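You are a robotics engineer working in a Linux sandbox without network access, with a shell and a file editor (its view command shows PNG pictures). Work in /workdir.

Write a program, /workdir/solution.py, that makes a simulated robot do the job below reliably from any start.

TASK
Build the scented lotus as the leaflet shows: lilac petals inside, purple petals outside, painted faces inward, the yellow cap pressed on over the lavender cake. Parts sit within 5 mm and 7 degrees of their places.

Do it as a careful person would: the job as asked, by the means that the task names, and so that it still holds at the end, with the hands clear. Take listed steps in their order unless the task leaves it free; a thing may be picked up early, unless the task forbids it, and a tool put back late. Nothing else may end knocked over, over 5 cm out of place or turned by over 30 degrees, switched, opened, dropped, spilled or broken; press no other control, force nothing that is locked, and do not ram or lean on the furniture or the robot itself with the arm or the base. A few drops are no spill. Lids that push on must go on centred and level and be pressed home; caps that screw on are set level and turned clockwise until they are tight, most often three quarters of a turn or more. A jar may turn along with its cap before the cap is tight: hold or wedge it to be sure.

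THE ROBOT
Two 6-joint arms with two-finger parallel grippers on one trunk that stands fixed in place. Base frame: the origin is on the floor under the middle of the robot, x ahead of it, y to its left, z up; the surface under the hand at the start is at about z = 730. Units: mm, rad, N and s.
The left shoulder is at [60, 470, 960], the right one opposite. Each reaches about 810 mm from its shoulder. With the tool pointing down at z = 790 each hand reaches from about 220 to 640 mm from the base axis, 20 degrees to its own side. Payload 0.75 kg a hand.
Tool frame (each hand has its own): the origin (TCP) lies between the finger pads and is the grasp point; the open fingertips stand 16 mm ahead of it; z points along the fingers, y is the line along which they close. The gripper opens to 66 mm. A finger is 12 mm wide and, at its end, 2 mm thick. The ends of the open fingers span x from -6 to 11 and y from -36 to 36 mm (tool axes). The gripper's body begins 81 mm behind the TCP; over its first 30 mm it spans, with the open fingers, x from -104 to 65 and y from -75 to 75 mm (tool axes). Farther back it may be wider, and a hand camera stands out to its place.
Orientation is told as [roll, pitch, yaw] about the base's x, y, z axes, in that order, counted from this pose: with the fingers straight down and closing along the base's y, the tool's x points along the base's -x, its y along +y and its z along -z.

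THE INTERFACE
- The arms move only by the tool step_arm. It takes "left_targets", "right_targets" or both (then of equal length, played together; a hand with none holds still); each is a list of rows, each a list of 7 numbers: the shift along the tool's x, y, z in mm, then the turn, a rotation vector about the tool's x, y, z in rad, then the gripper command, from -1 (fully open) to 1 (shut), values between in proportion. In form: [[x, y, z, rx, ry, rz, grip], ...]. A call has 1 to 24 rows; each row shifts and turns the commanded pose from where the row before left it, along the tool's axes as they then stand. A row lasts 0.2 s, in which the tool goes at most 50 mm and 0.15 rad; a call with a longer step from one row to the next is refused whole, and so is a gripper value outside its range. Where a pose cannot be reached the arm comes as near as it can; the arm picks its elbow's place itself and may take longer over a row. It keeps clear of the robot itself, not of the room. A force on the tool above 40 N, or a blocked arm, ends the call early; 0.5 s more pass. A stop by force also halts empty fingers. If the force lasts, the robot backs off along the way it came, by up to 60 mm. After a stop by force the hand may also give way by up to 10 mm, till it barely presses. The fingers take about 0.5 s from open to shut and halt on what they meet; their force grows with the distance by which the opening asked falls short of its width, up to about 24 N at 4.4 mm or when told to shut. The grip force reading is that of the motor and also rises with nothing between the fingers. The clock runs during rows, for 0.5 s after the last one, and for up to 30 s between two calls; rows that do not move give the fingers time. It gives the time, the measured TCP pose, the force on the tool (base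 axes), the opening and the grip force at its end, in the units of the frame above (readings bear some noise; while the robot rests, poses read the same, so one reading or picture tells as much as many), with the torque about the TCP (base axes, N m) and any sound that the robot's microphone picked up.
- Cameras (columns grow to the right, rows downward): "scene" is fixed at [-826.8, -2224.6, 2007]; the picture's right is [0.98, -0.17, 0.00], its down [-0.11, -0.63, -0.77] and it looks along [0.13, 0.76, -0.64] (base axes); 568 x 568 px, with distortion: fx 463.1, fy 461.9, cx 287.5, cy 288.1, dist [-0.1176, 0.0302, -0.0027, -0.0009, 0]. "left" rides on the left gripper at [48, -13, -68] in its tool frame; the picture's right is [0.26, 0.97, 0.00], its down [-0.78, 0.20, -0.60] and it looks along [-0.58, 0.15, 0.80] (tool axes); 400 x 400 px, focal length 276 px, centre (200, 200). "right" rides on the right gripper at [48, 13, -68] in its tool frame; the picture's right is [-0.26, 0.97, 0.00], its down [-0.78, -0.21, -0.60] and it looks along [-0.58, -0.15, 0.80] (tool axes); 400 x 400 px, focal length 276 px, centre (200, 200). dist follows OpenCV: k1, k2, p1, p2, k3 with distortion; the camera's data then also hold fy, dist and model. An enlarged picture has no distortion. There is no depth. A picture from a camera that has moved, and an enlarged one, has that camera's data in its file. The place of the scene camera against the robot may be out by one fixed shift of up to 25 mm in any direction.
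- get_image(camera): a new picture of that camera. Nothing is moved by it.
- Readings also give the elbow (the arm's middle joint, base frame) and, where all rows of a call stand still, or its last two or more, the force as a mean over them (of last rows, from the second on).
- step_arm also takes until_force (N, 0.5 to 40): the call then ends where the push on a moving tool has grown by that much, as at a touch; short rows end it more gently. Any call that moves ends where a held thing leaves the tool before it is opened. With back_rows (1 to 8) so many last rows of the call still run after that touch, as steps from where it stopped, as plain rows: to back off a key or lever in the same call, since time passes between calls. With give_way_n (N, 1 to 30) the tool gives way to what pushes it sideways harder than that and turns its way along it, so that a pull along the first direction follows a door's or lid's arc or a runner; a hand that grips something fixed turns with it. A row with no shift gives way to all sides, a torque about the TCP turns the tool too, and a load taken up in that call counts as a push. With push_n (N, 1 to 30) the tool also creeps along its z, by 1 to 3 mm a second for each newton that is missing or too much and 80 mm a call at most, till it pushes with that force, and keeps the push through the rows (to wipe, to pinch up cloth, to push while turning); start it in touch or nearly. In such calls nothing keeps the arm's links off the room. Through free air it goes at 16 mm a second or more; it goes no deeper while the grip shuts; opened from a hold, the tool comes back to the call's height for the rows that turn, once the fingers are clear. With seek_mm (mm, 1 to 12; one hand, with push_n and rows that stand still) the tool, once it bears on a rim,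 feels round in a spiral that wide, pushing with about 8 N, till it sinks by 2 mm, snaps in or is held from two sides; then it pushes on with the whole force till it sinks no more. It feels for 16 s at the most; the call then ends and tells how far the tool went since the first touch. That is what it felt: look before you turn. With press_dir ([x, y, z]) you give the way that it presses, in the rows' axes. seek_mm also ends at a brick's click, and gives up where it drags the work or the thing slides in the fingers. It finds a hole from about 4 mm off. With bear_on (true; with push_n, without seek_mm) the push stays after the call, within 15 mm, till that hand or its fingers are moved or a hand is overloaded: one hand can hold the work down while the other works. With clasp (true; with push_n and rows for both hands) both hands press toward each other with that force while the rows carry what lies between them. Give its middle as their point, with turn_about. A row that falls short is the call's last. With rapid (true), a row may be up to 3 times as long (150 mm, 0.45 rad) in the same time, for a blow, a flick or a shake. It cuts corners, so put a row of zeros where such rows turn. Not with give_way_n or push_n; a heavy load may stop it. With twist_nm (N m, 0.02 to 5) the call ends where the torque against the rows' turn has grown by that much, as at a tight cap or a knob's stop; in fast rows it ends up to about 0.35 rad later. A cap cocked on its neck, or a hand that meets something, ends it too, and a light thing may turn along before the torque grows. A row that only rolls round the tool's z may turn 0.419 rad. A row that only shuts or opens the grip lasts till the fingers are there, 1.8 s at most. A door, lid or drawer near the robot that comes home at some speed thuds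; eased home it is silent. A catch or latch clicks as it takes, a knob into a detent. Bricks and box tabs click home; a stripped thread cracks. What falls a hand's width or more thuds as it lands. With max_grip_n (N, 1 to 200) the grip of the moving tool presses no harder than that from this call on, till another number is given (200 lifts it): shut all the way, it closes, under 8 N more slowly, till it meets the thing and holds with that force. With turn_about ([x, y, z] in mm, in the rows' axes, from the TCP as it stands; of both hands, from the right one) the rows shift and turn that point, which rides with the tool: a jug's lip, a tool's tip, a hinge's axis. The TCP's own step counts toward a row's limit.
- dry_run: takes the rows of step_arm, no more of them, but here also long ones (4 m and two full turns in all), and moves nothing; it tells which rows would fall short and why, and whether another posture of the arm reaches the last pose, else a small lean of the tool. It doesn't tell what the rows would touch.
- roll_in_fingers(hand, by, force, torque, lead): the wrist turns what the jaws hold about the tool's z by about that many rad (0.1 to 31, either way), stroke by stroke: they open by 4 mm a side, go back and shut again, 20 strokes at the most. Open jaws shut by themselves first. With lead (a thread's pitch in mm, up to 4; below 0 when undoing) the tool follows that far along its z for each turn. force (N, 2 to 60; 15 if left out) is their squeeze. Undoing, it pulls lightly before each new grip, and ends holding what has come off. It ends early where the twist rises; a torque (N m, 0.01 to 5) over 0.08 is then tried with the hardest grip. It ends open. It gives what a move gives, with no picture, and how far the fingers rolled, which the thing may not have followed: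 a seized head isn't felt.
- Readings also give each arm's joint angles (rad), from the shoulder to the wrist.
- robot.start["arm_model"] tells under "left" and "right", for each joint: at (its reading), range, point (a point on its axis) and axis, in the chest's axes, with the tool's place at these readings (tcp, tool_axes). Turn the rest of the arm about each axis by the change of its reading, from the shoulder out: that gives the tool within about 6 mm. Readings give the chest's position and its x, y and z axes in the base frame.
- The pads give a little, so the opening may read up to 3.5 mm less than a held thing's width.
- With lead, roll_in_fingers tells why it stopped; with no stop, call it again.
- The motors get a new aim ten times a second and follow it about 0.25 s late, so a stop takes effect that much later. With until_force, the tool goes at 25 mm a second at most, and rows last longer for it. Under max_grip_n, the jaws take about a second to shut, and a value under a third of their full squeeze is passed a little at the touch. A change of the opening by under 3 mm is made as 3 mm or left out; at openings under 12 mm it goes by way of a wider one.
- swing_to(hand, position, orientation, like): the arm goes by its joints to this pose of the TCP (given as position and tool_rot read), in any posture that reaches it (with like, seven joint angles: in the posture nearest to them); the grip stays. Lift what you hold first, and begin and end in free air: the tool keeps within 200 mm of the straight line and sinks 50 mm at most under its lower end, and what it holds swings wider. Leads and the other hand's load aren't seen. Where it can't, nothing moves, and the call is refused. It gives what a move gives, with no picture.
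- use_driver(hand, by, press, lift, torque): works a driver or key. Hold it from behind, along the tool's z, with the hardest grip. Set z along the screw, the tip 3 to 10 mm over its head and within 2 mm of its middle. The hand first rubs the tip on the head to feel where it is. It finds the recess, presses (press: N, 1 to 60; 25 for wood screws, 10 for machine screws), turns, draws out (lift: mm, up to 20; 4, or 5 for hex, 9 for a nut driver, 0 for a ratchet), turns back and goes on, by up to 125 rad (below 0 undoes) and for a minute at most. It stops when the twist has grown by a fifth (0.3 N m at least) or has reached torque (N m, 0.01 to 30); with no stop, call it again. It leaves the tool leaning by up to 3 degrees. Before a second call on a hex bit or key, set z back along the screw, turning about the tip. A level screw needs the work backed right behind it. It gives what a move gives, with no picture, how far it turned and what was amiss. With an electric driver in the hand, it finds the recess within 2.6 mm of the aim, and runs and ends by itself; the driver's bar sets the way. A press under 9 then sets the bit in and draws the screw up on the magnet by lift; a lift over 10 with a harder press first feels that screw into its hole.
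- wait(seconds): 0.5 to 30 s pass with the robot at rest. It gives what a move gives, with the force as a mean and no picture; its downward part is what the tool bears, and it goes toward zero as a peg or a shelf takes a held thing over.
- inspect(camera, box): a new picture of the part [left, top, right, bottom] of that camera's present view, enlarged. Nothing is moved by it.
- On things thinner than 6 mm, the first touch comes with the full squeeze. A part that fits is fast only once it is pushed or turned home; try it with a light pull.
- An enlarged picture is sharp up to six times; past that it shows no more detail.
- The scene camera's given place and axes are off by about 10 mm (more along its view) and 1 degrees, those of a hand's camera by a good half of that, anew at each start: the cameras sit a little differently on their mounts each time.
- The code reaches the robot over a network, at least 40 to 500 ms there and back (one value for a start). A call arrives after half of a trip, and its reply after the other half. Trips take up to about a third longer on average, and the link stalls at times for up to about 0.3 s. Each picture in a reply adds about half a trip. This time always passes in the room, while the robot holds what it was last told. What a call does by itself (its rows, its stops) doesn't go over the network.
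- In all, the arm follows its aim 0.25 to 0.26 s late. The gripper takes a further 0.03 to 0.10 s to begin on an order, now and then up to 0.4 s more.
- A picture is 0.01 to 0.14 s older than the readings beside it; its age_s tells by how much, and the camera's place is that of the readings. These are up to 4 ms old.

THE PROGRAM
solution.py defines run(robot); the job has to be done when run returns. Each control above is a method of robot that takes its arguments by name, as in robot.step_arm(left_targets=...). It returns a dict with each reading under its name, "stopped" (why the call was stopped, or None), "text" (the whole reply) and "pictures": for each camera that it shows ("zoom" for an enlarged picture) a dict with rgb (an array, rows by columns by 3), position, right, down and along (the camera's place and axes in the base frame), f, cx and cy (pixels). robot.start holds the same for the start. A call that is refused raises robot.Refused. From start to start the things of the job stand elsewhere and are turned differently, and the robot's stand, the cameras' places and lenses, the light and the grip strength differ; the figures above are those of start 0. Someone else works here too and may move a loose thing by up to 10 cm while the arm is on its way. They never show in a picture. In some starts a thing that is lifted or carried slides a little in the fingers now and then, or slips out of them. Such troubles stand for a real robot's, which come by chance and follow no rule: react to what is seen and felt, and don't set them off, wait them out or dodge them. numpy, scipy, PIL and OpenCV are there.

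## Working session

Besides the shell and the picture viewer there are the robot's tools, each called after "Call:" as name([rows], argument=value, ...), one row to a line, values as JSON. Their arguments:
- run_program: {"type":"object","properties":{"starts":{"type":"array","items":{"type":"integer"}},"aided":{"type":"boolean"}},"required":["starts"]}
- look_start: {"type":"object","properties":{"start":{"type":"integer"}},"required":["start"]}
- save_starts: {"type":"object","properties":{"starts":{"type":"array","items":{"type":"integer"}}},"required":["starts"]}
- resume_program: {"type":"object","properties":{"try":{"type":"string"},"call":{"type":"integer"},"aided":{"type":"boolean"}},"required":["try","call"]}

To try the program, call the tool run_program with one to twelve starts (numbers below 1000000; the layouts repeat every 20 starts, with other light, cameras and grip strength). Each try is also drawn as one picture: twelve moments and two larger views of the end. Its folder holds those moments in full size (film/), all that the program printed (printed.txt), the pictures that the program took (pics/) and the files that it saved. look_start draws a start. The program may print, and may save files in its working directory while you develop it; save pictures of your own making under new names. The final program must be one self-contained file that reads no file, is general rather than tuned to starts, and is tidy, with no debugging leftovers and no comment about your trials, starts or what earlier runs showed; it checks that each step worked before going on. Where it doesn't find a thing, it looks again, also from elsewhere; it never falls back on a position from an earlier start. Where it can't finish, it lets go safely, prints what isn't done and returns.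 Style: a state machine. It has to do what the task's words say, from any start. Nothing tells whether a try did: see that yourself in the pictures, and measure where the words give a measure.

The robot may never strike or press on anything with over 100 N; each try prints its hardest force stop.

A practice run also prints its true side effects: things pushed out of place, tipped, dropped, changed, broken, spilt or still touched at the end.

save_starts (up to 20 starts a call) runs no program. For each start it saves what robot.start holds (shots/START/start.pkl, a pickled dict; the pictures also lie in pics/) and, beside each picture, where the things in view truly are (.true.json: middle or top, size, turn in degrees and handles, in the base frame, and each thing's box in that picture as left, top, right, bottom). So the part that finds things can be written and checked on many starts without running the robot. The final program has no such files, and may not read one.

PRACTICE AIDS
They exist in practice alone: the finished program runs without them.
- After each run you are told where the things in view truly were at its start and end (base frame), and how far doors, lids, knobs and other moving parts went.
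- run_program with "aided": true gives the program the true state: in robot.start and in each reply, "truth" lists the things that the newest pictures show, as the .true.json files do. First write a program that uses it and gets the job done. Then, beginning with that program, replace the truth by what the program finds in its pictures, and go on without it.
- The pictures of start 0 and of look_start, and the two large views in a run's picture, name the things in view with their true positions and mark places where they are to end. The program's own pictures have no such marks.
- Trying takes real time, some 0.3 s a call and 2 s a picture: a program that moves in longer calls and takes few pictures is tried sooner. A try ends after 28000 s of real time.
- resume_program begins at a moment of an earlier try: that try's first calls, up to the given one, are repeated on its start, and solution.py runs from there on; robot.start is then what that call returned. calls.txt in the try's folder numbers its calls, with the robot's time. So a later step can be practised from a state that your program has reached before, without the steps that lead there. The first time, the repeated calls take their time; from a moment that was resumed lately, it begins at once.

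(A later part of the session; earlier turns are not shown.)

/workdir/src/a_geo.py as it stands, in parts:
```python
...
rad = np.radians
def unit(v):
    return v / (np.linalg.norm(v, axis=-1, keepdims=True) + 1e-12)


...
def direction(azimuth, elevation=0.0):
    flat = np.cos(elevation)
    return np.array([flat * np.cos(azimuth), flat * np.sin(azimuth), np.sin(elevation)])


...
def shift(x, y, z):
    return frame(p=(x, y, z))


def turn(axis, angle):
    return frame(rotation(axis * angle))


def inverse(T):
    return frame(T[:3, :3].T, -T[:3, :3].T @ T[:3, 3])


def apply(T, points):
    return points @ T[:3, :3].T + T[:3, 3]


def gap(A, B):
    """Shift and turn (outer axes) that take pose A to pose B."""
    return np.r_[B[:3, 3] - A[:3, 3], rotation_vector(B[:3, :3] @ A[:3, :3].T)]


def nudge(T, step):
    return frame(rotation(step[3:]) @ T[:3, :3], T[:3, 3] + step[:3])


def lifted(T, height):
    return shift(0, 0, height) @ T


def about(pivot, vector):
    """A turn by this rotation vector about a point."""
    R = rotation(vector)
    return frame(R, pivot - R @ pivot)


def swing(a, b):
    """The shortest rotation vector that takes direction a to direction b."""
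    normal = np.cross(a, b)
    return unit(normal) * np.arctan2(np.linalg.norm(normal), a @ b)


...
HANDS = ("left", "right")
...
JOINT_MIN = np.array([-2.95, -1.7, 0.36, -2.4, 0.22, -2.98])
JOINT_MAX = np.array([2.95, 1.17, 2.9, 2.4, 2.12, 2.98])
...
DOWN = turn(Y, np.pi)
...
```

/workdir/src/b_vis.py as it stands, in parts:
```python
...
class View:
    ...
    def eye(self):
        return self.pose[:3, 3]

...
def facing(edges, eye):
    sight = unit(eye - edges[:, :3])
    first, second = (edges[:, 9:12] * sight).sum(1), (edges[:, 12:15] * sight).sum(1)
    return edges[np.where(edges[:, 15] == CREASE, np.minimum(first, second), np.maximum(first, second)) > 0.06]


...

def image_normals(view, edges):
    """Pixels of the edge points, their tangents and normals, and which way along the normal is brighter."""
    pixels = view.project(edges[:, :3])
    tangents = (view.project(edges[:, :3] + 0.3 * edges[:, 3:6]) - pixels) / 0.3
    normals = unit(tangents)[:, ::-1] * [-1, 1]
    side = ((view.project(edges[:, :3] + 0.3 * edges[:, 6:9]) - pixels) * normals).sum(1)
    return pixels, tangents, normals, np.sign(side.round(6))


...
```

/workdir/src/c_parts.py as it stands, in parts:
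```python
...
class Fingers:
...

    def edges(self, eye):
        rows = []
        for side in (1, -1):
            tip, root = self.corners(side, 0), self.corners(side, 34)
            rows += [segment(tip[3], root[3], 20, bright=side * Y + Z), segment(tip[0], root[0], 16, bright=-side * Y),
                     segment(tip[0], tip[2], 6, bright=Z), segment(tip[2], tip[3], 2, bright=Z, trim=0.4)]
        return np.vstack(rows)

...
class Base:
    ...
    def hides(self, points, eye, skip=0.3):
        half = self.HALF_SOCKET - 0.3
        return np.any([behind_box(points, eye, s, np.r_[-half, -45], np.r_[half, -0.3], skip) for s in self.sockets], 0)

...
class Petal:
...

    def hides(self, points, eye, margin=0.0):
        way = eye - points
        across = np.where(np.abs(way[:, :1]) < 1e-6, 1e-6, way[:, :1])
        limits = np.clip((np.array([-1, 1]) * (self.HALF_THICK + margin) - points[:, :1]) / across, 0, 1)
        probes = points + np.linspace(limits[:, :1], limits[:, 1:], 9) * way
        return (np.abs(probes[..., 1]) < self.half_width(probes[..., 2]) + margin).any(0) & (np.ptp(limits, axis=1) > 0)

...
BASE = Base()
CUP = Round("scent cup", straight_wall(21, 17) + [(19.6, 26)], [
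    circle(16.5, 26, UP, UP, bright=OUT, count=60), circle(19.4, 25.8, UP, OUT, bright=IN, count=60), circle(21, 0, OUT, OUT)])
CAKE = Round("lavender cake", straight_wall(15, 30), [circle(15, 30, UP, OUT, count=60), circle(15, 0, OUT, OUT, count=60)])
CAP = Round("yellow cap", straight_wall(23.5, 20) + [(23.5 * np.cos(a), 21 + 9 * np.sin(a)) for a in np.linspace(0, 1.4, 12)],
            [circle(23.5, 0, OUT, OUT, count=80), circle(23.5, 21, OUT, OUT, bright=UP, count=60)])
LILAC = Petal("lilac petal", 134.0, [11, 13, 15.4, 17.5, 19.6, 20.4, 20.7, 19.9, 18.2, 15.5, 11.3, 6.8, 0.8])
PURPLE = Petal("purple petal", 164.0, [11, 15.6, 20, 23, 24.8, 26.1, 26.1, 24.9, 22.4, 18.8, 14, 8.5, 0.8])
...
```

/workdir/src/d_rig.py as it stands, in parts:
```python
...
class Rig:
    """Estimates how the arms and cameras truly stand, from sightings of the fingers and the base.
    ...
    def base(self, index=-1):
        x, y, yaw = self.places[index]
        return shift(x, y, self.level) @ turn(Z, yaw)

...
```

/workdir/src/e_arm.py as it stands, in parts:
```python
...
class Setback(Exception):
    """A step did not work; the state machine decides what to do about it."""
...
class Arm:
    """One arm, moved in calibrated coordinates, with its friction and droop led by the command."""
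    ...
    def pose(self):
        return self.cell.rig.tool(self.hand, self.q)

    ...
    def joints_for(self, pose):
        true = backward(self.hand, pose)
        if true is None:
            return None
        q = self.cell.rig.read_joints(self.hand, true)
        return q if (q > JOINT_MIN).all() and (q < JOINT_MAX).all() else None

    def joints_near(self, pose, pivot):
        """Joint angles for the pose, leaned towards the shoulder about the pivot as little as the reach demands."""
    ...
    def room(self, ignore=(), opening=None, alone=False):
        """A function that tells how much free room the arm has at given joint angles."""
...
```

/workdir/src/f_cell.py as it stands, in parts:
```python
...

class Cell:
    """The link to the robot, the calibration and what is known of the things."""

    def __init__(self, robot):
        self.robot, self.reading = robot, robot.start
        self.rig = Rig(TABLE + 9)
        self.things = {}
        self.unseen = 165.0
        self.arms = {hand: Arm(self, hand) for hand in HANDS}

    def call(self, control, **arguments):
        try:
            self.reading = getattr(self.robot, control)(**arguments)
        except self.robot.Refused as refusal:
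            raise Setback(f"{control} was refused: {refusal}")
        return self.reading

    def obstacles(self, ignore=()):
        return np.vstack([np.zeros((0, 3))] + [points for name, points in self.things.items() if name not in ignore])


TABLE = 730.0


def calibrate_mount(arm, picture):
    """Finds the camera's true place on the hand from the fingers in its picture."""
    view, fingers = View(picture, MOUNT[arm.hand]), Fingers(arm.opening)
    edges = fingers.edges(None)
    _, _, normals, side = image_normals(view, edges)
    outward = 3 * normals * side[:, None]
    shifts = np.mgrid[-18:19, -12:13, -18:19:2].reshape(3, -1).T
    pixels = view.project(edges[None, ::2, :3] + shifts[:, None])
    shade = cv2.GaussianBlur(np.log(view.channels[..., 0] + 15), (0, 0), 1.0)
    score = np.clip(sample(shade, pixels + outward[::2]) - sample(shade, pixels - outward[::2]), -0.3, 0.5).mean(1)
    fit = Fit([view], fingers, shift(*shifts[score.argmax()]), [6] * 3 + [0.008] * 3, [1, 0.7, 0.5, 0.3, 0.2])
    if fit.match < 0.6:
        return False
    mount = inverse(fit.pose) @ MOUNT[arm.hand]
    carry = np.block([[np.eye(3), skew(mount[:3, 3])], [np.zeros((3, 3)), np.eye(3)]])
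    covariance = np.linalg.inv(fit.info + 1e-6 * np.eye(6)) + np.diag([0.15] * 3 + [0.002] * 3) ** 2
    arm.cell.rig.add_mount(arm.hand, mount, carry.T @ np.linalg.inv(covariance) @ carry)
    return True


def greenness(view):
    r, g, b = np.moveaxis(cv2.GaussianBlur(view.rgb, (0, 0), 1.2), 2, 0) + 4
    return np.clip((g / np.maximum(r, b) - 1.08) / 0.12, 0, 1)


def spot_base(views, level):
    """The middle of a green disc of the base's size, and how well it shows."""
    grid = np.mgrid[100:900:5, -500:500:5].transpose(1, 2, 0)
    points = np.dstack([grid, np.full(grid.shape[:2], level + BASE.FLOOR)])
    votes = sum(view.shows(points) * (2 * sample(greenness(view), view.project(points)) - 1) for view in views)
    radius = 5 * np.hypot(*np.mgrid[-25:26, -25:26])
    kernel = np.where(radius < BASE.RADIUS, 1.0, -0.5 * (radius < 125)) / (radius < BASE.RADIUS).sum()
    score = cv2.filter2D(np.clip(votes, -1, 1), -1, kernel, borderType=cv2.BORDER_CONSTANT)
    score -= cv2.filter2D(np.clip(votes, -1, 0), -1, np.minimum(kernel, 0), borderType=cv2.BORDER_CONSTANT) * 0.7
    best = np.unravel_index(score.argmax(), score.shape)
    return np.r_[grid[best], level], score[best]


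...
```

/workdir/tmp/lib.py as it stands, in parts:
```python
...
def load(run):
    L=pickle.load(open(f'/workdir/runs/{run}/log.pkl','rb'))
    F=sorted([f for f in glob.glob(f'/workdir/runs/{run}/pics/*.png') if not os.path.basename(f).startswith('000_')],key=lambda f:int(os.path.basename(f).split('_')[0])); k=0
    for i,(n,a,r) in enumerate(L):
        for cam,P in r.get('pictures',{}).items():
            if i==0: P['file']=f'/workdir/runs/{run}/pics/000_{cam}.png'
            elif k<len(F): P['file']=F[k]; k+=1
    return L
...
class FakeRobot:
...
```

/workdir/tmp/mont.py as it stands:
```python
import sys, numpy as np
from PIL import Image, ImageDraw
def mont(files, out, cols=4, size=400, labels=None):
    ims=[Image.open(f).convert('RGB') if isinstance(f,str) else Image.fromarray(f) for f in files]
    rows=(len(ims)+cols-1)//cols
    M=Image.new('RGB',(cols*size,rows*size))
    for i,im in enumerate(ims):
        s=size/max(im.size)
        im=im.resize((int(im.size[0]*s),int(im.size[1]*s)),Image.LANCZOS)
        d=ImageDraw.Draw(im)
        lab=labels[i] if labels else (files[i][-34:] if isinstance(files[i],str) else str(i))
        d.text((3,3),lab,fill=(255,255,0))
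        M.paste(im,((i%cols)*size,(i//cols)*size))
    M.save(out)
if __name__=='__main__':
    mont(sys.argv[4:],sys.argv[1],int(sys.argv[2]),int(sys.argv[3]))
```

```bash
cd /workdir && python3 - <<'E'
s=open('src/f_cell.py').read()
i=s.index('class Cell'); j=s.index('def calibrate_mount')
s=s[:i]+'''TABLE = 730.0


class Part:
    """A part of the kit. Loose, it has a place; built in, a seat on the base; in a hand, neither."""

    def __init__(self, model, place):
        self.model, self.place, self.seat = model, place, None


class Cell:
    """The link to the robot, the calibration and what is known of the things."""

    def __init__(self, robot):
        self.robot, self.reading = robot, robot.start
        self.rig = Rig(TABLE + 9)
        self.base = None
        self.parts = []
        self.fixtures = []
        self.unseen = 165.0
        self.arms = {hand: Arm(self, hand) for hand in HANDS}

    def call(self, control, **arguments):
        try:
            self.reading = getattr(self.robot, control)(**arguments)
        except self.robot.Refused as refusal:
            raise Setback(f"{control} was refused: {refusal}")
        return self.reading

    def standing(self, ignore=()):
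        """The model and pose of each part that is not in a hand."""
        return [(p.model, p.place if p.seat is None else self.base @ p.seat) for p in self.parts
                if p not in ignore and (p.place is not None or p.seat is not None)]

    def built(self):
        return [part for part in self.parts if part.seat is not None]

    def obstacles(self, ignore=()):
        """Points on everything known. Parts, sockets (by number) and the 'disc' can be left out."""
        groups = [np.zeros((0, 3)), *self.fixtures] + [apply(pose, model.points) for model, pose in self.standing(ignore)]
        if self.base is not None:
            pieces = [("disc", BASE.disc_points), *enumerate(BASE.socket_points)]
            groups += [apply(self.base, points) for name, points in pieces if name not in ignore]
        return np.vstack(groups)

    def screen(self, ignore=(), extra=()):
        """A function that tells which points the parts (and extra bodies) hide from an eye."""
        bodies = [(model, inverse(pose)) for model, pose in [*self.standing(ignore), *extra]]

        def hidden(points, eye):
            covered = np.zeros(len(points), bool)
            for model, back in bodies:
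                covered |= model.covers(apply(back, points), apply(back, eye))
            return covered
        return hidden


'''+s[j:]
open('src/f_cell.py','w').write(s)

s=open('src/c_parts.py').read()
s=s.replace('''    def edges(self, eye):
        edges = facing(self.all_edges, eye)''','''    def covers(self, points, eye):
        return self.hides(points, eye, 0.0) | behind_cylinder(points, eye, 25.3, 0, self.RING_TOP)

    def edges(self, eye):
        edges = facing(self.all_edges, eye)''')
s=s.replace('''    def edges(self, eye):
        sight = unit(eye - self.all_edges[:, :3])''','''    def covers(self, points, eye):
        return self.hides(points, eye, 1.0)

    def edges(self, eye):
        sight = unit(eye - self.all_edges[:, :3])''')
i=s.index('    def hides(self, points, eye, margin=0.0):\n        way = eye - points\n        limits = np.clip((np.array([-margin'); j=s.index('    def edges(self, eye):\n        front')
s=s[:i]+'''    def covers(self, points, eye):
        return behind_cylinder(points, eye, self.radius + 0.7, -0.7, self.length + 0.7)

'''+s[j:]
open('src/c_parts.py','w').write(s)
s=open('src/b_vis.py').read()
s=s.replace('''def image_normals(''','''def behind_cylinder(points, eye, radius, low, high):
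    """Which points a cylinder round the z axis hides from the eye."""
    way = eye - points
    limits = np.clip((np.array([low, high]) - points[:, 2:]) / (way[:, 2:] + 1e-9), 0, 1)
    nearest = np.clip(-(points * way)[:, :2].sum(1) / ((way[:, :2] ** 2).sum(1) + 1e-9), limits.min(1), limits.max(1))
    return (np.linalg.norm((points + nearest[:, None] * way)[:, :2], axis=1) < radius) & (np.ptp(limits, axis=1) > 0)


def image_normals(''')
open('src/b_vis.py','w').write(s)
E
cat > src/h_plan.py <<'E'


# ---------------------------------------------------------------- planning

PAD = np.array([3.5, 0, 13.0])
LEAST_ROOM = 4.0


@dataclass(frozen=True)
class Handling:
    """How a kind of part is gripped and fitted. Heights count from the part's underside."""
    hold: float        # height of the finger pads on the part
    width: float       # its width there
    opening: float     # opening of the fingers on the way to it
    squeeze: float     # grip force
    travel: float      # how far it goes in after it meets its mouth
    play: tuple        # how far off it may be over the mouth, across and along its x
    push: float        # force that seats it


HANDLING = {
    CUP: Handling(23.0, 39.2, 58, 15, 10.0, (0.9, 0.9), 16),
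    CAKE: Handling(27.0, 30.0, 48, 4, 22.0, (0.8, 0.8), 0),
    CAP: Handling(12.0, 47.0, 66, 15, 8.0, (0.8, 0.8), 16),
    LILAC: Handling(LILAC.length - 75, 4.0, 30, 200, 23.0, (0.8, 1.2), 12),
    PURPLE: Handling(PURPLE.length - 75, 4.0, 30, 200, 23.0, (0.8, 1.2), 12),
}
SEATS = {CUP: shift(0, 0, 24.7), CAKE: shift(0, 0, 28.7), CAP: shift(0, 0, 42.7)}


@dataclass
class Grasp:
    """An arm, its tool pose on the part, and the part's turn about its own axis when taken and when put."""
    arm: Arm
    grip: np.ndarray
    take: float
    put: float
    cost: float


def petal_seat(socket):
    return BASE.sockets[socket] @ shift(0, 0, -HANDLING[LILAC].travel)


def grip_pose(height, yaw, lean):
    """The tool pointing down at a point on a part's axis, leaned about the line along which the fingers close."""
    return shift(0, 0, height) @ turn(Z, yaw) @ DOWN @ turn(Y, lean) @ shift(*-PAD)


def upright(pose):
    """The pose with its z axis set plumb, about a point 10 mm up the axis."""
    return about(apply(pose, 10 * Z), swing(pose[:3, 2], Z)) @ pose


def awkwardness(q):
    return 0.2 * abs(q[3]) + 0.05 * abs(q[5]) + 2 * max(0, 0.8 - q[2]) + 2 * max(0, 0.7 - q[4]) + \
        3 * np.maximum(0, 0.15 - np.minimum(q - JOINT_MIN, JOINT_MAX - q)).sum()


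def posture_cost(room, postures):
    """How awkward and how tight these joint angles are; infinite if any of them cannot be had."""
    if any(q is None for q in postures):
        return np.inf
    free = min(room(q) for q in postures)
    return np.inf if free < LEAST_ROOM else max(map(awkwardness, postures)) + 4 * (max(0, 25 - free) / 25) ** 2


def best_turn(arm, room, pose, grip):
    """The cheapest turn of a round part's frame at which the arm can come down on it: (cost, turn)."""
    options = []
    for angle in rad(np.arange(0, 360, 10)):
        tool = pose @ turn(Z, angle) @ grip
        low = arm.joints_for(tool)
        postures = [low] if low is None else [low, arm.joints_for(lifted(tool, 32)), arm.joints_for(tool @ shift(0, 0, -45))]
        options.append((posture_cost(room, postures), angle))
    return min(options)


def round_grasps(cell, part, target):
    """Ways for one arm to take a round part and put it at the target, best first."""
    handling, grasps = HANDLING[part.model], []
    for arm in cell.arms.values():
        at_source = arm.room([part], handling.opening, alone=True)
        at_target = arm.room([part, "disc", *(p for p in cell.built() if p.model in SEATS)], handling.width + 8, alone=True)
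        for lean in rad(np.array([0, 10, -10, 20, -20, 28, -28, 36, -36, 44, -44, 52, -52])):
            if grasps and 3 * lean ** 2 > min(g.cost for g in grasps):
                break
            grip = grip_pose(handling.hold, 0, lean)
            put_cost, put = best_turn(arm, at_target, target, grip)
            take_cost, take = best_turn(arm, at_source, part.place, grip) if put_cost < np.inf else (np.inf, 0)
            if take_cost < np.inf:
                grasps.append(Grasp(arm, grip, take, put, take_cost + put_cost + 3 * lean ** 2))
    return sorted(grasps, key=lambda g: g.cost)


def petal_grasps(cell, part, target):
    """Ways for one arm to draw a petal from its holder and slide it into the target, best first."""
    handling, grasps, source = HANDLING[part.model], [], upright(part.place)
    for arm in cell.arms.values():
        at_source = arm.room([part], handling.opening, alone=True)
        at_target = arm.room([part], 12, alone=True)
        for yaw, lean in product(rad(np.array([90, -90])), rad(np.array([0, -6, -12, 5]))):
            grip = grip_pose(handling.hold, yaw, lean)
            q = arm.joints_near(source @ grip, apply(source, 10 * Z))
            if q is None:
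                continue
            tilt = np.linalg.norm(gap(source @ grip, cell.rig.tool(arm.hand, q))[3:])
            cost = posture_cost(at_source, [q]) + posture_cost(at_target, [arm.joints_for(target @ shift(0, 0, z) @ grip) for z in (0, 30, 85)])
            if cost < np.inf and tilt < rad(8):
                grasps.append(Grasp(arm, grip, 0, 0, cost + 10 * tilt + abs(lean + 0.03) * (6 if lean > 0 else 2)))
    return sorted(grasps, key=lambda g: g.cost)


def free_spots(cell):
    """Places on the board between the robot and the base, those with the most room first."""
    points = cell.obstacles()
    spots = [cell.base[:3, 3] + 150 * direction(rad(a)) for a in range(135, 226, 15)]
    rooms = [np.linalg.norm((points - spot)[:, :2], axis=1).min() for spot in spots]
    return [shift(*spots[i]) for i in np.argsort(rooms)[::-1] if rooms[i] > 45]


@dataclass
class Stroke:
    """A turn of the base by an arm that holds one of the empty outer sockets."""
    arm: Arm
    socket: int
    grip: np.ndarray
    angle: float
    cost: float


SOCKET_OPENING = 46.0


def turned_base(start, centre, angle, share=1.0):
    """The base so far on its way to a new middle and turned by the angle."""
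    return nudge(start, share * np.r_[centre - start[:3, 3], angle * Z])


def base_strokes(cell, sockets, centre, angle):
    """Ways to turn the base by the angle, or by as much of it as can be done, best first."""
    strokes, shares = [], np.linspace(0, 1, int(abs(angle) / rad(9)) + 2)
    for arm in cell.arms.values():
        sweeping = arm.room([*cell.built(), "disc", *range(10)], SOCKET_OPENING, alone=True)
        for socket in sockets:
            gripping = arm.room([socket], SOCKET_OPENING, alone=True)
            for yaw, lean in product((0, np.pi), rad(np.array([-20, -10, 0, 10, 20]))):
                grip = BASE.sockets[socket] @ shift(0, 0, -8) @ turn(Y, lean) @ grip_pose(0, yaw, 0)
                costs = [posture_cost(gripping, [arm.joints_for(cell.base @ grip @ shift(0, 0, -z)) for z in (0, 25, 50)])]
                for share in shares[1:]:
                    if costs[-1] == np.inf:
                        break
                    tool = turned_base(cell.base, centre, angle, share) @ grip
                    costs.append(posture_cost(sweeping, [arm.joints_for(tool), arm.joints_for(tool @ shift(0, 0, -40))]))
                costs = [cost for cost in costs if cost < np.inf]
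                if len(costs) > 1:
                    share = shares[len(costs) - 1]
                    strokes.append(Stroke(arm, socket, grip, share * angle, costs[0] + max(costs) + abs(lean) + (share < 1) * 10 * (2 - share)))
    return sorted(strokes, key=lambda s: s.cost)
E
sed -i '1,3d' src/a_geo.py && cat > /tmp/head.txt <<'E'
from dataclasses import dataclass
from itertools import product

import cv2
import numpy as np
from scipy.spatial.transform import Rotation
E
cat /tmp/head.txt src/a_geo.py > /tmp/a && mv /tmp/a src/a_geo.py
cat > tmp/plan1.py <<'E'
exec(open('/workdir/tmp/lib.py').read())
import time
LAY={0:((455,189),(514,219),(329,-321)),1:((314,340),(349,220),(465,-132)),2:((506,282),(584,333),(472,-75)),3:((288,85),(363,182),(575,-206)),4:((394,392),(509,197),(460,-181)),5:((596,365),(446,266),(382,-109)),6:((518,260),(654,215),(562,186)),7:((329,434),(593,223),(550,-208)),8:((361,367),(593,341),(295,4)),9:((399,386),(495,474),(450,-136)),10:((351,226),(317,29),(563,-154)),11:((347,142),(419,289),(582,-189)),12:((485,452),(498,228),(449,-197)),13:((522,252),(304,-32),(403,-139)),14:((525,261),(730,375),(589,-140)),15:((581,316),(504,431),(477,-169)),16:((353,-134),(539,278),(362,-347)),17:((455,505),(588,440),(313,-8)),18:((362,400),(556,298),(371,-134)),19:((517,263),(400,200),(563,-192))}
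OFF={2:(50,50),11:(50,50),5:(0,50),7:(0,50),6:(100,0),14:(100,0),9:(50,0),17:(50,100)}
def mk(s):
    c=Cell(FakeRobot(pickle.load(open('shots/0/start.pkl','rb')))); c.unseen=0
    o=np.array([*OFF.get(s,(0,0)),0]); c.base=shift(*(o+[465,30,739]))
    c.parts=[Part(m,shift(*p,739)) for m,p in zip((CUP,CAKE,CAP),LAY[s])]
    c.parts+=[Part(LILAC,shift(*(o+[307+60*i,255+37*i,743]))) for i in range(5)]+[Part(PURPLE,shift(*(o+[306+60*i,-195-37*i,743]))) for i in range(5)]
    c.fixtures=[apply(p.place,np.array([[x,y,16] for x in(-8,8) for y in(-16,0,16)])) for p in c.parts[3:]]
    c.fixtures.append(c.base[:3,3]+np.array([[205,y,z] for y in range(-260,261,20) for z in range(0,261,20)]))
    return c
if __name__=='__main__':
  for s in range(20):
    c=mk(s); out=[]; t0=time.time()
    for p in c.parts[:3]:
        g=round_grasps(c,p,c.base@SEATS[p.model])
        if g:
            g=g[0]; q=g.arm.joints_for(p.place@turn(Z,g.take)@g.grip)
            out.append(f'{g.arm.hand[0]} lean {np.degrees(np.arcsin(-g.grip[0,2])):3.0f} take {np.degrees(g.take):3.0f} put {np.degrees(g.put):3.0f} cost {g.cost:.1f} room {g.arm.room([p],HANDLING[p.model].opening,True)(q):2.0f}')
        else: out.append('NONE '+str([len(round_grasps(c,p,x)) for x in free_spots(c)[:2]]))
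        p.seat=SEATS[p.model]
    print(s,*out,round(time.time()-t0,1),sep=' | ')
E
python3 tmp/plan1.py
```

```text
0 | l lean -10 take 350 put 290 cost 2.9 room 25 | l lean -10 take 330 put 290 cost 1.3 room 29 | r lean  20 take 310 put 250 cost 4.4 room 13 | 5.2
1 | l lean -20 take 280 put   0 cost 3.9 room 21 | l lean -28 take 110 put   0 cost 2.2 room 20 | r lean -20 take 350 put  70 cost 4.3 room 13 | 5.0
2 | l lean  10 take 340 put 180 cost 3.0 room 25 | l lean -10 take 340 put   0 cost 1.3 room 25 | l lean -36 take 330 put   0 cost 6.0 room  9 | 3.8
3 | l lean  10 take 300 put 180 cost 3.0 room 25 | l lean  10 take 320 put 180 cost 1.3 room 29 | r lean -20 take   0 put  70 cost 4.2 room 13 | 4.6
4 | l lean -20 take 260 put   0 cost 3.4 room 19 | l lean -10 take 330 put 290 cost 1.3 room 29 | r lean  20 take  10 put 250 cost 4.3 room 13 | 4.8
5 | l lean  20 take 230 put 180 cost 3.2 room 24 | l lean  -0 take 330 put 270 cost 1.1 room 30 | l lean  28 take 100 put 180 cost 4.9 room 12 | 4.8
6 | l lean -28 take 110 put 290 cost 4.7 room 20 | l lean -28 take 320 put 300 cost 2.3 room 27 | l lean -28 take 260 put 290 cost 5.1 room 12 | 1.8
7 | l lean -10 take 140 put 290 cost 3.1 room 22 | l lean  10 take 220 put 180 cost 1.4 room 26 | r lean  28 take 110 put 250 cost 6.7 room  6 | 4.1
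8 | l lean  20 take 110 put 180 cost 3.8 room 24 | l lean -10 take 100 put 290 cost 2.5 room 12 | l lean -20 take 250 put 290 cost 4.2 room 13 | 5.1
9 | l lean -20 take 260 put 290 cost 3.2 room 24 | l lean -20 take 210 put 290 cost 1.6 room 24 | r lean  28 take 110 put 250 cost 5.0 room 12 | 3.1
10 | l lean -28 take 120 put   0 cost 3.8 room 21 | l lean -10 take 300 put 290 cost 1.3 room 24 | r lean -20 take  20 put  70 cost 4.2 room 13 | 4.5
11 | l lean  10 take 310 put 180 cost 3.0 room 25 | l lean  20 take 310 put 180 cost 2.1 room 18 | NONE [1, 2] | 6.3
12 | l lean -20 take 280 put   0 cost 3.1 room 24 | l lean -10 take 330 put 290 cost 1.3 room 29 | r lean  20 take  40 put 250 cost 4.3 room 13 | 4.3
13 | l lean -10 take 330 put 290 cost 2.9 room 25 | l lean -10 take 300 put 290 cost 1.3 room 29 | r lean  20 take  40 put 250 cost 4.3 room 13 | 4.7
14 | l lean -28 take 100 put 290 cost 5.2 room 12 | NONE [0, 0] | r lean -44 take 350 put  70 cost 6.4 room 11 | 3.3
15 | l lean  10 take 240 put 180 cost 3.1 room 23 | l lean -28 take 300 put   0 cost 2.4 room 20 | r lean -20 take 330 put  70 cost 4.3 room 13 | 4.2
16 | r lean  20 take  50 put 250 cost 3.1 room 23 | l lean -10 take 340 put 290 cost 1.3 room 29 | r lean -20 take 120 put  70 cost 4.4 room 13 | 4.1
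17 | l lean  20 take  90 put 180 cost 3.2 room 24 | l lean -20 take 120 put   0 cost 2.4 room 15 | l lean -20 take 340 put   0 cost 4.2 room 13 | 3.9
18 | l lean  20 take  60 put 180 cost 3.2 room 23 | l lean  10 take 280 put 180 cost 1.4 room 29 | r lean  20 take  50 put 250 cost 4.3 room 13 | 4.6
19 | l lean -10 take 330 put 290 cost 2.9 room 24 | l lean  10 take 320 put 180 cost 1.3 room 29 | r lean -20 take   0 put  70 cost 4.2 room 13 | 4.4
```

```bash
cd /workdir && python3 - <<'E'
s=open('src/h_plan.py').read()
s=s.replace('''def posture_cost(room, postures):''','''def posture_cost(room, postures, ample=25.0):''')
s=s.replace('''4 * (max(0, 25 - free) / 25) ** 2''','''4 * max(0, 1 - free / ample) ** 2''')
s=s.replace('''def best_turn(arm, room, pose, grip):''','''def best_turn(arm, room, pose, grip, ample):''')
s=s.replace('''options.append((posture_cost(room, postures), angle))''','''options.append((posture_cost(room, postures, ample), angle))''')
s=s.replace("best_turn(arm, at_target, target, grip)","best_turn(arm, at_target, target, grip, 8)").replace("best_turn(arm, at_source, part.place, grip)","best_turn(arm, at_source, part.place, grip, 25)")
open('src/h_plan.py','w').write(s)
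E
cat > tmp/plan2.py <<'E'
__name__='x'
exec(open('/workdir/tmp/plan1.py').read())
c=mk(14); p=c.parts[1]; p.place[2,3]=730; a=c.arms['left']; room=a.room([p],42,True); R=[]
for lean in range(-70,71,5):
  for roll in (-30,-20,-10,0,10,20,30):
    for az in range(0,360,5):
        T=p.place@shift(0,0,27)@turn(Z,rad(az))@DOWN@turn(Y,rad(lean))@turn(X,rad(roll))@shift(*-PAD)
        q=a.joints_for(T)
        if q is not None: R.append((round(room(q),1),lean,roll,az,q))
for roll in (0,10,20,30):
    for r in sorted([r for r in R if abs(r[2])==roll],key=lambda r:-r[0])[:4]: print(*r)
E
python3 tmp/plan2.py
```

```text
0.0 -60 0 30 [ 0.35  1.13  1.04 -1.42  0.74  1.91]
0.0 -60 0 310 [-0.08  1.16  0.96  1.34  0.81 -1.86]
0.0 -60 0 315 [-0.06  1.12  1.06  1.44  0.71 -1.92]
0.0 -60 0 320 [-0.04  1.08  1.15  1.56  0.62 -1.98]
0.0 -60 -10 20 [ 0.36  1.14  1.01 -1.4   0.77  1.8 ]
0.0 -60 -10 300 [-0.08  1.15  1.    1.39  0.78 -1.99]
0.0 -60 -10 305 [-0.06  1.11  1.09  1.5   0.69 -2.06]
0.0 -60 -10 310 [-0.04  1.07  1.17  1.62  0.6  -2.13]
0.9 -25 -20 340 [ 0.23  1.15  0.72 -0.41  0.84  0.17]
0.0 -60 20 0 [ 0.04  1.01  1.34  2.25  0.4  -2.27]
0.0 -60 20 55 [ 0.36  1.15  1.01 -1.44  0.79  2.14]
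0.0 -60 20 335 [-0.08  1.15  1.01  1.44  0.78 -1.75]
2.5 -30 -30 340 [ 0.29  1.13  0.83 -0.74  0.78  0.52]
2.4 -25 -30 335 [ 0.28  1.15  0.77 -0.64  0.82  0.31]
0.1 -25 -30 330 [ 0.26  1.11  0.86 -0.63  0.73  0.24]
0.0 -55 30 0 [-0.02  1.05  1.21  1.69  0.55 -1.73]
```

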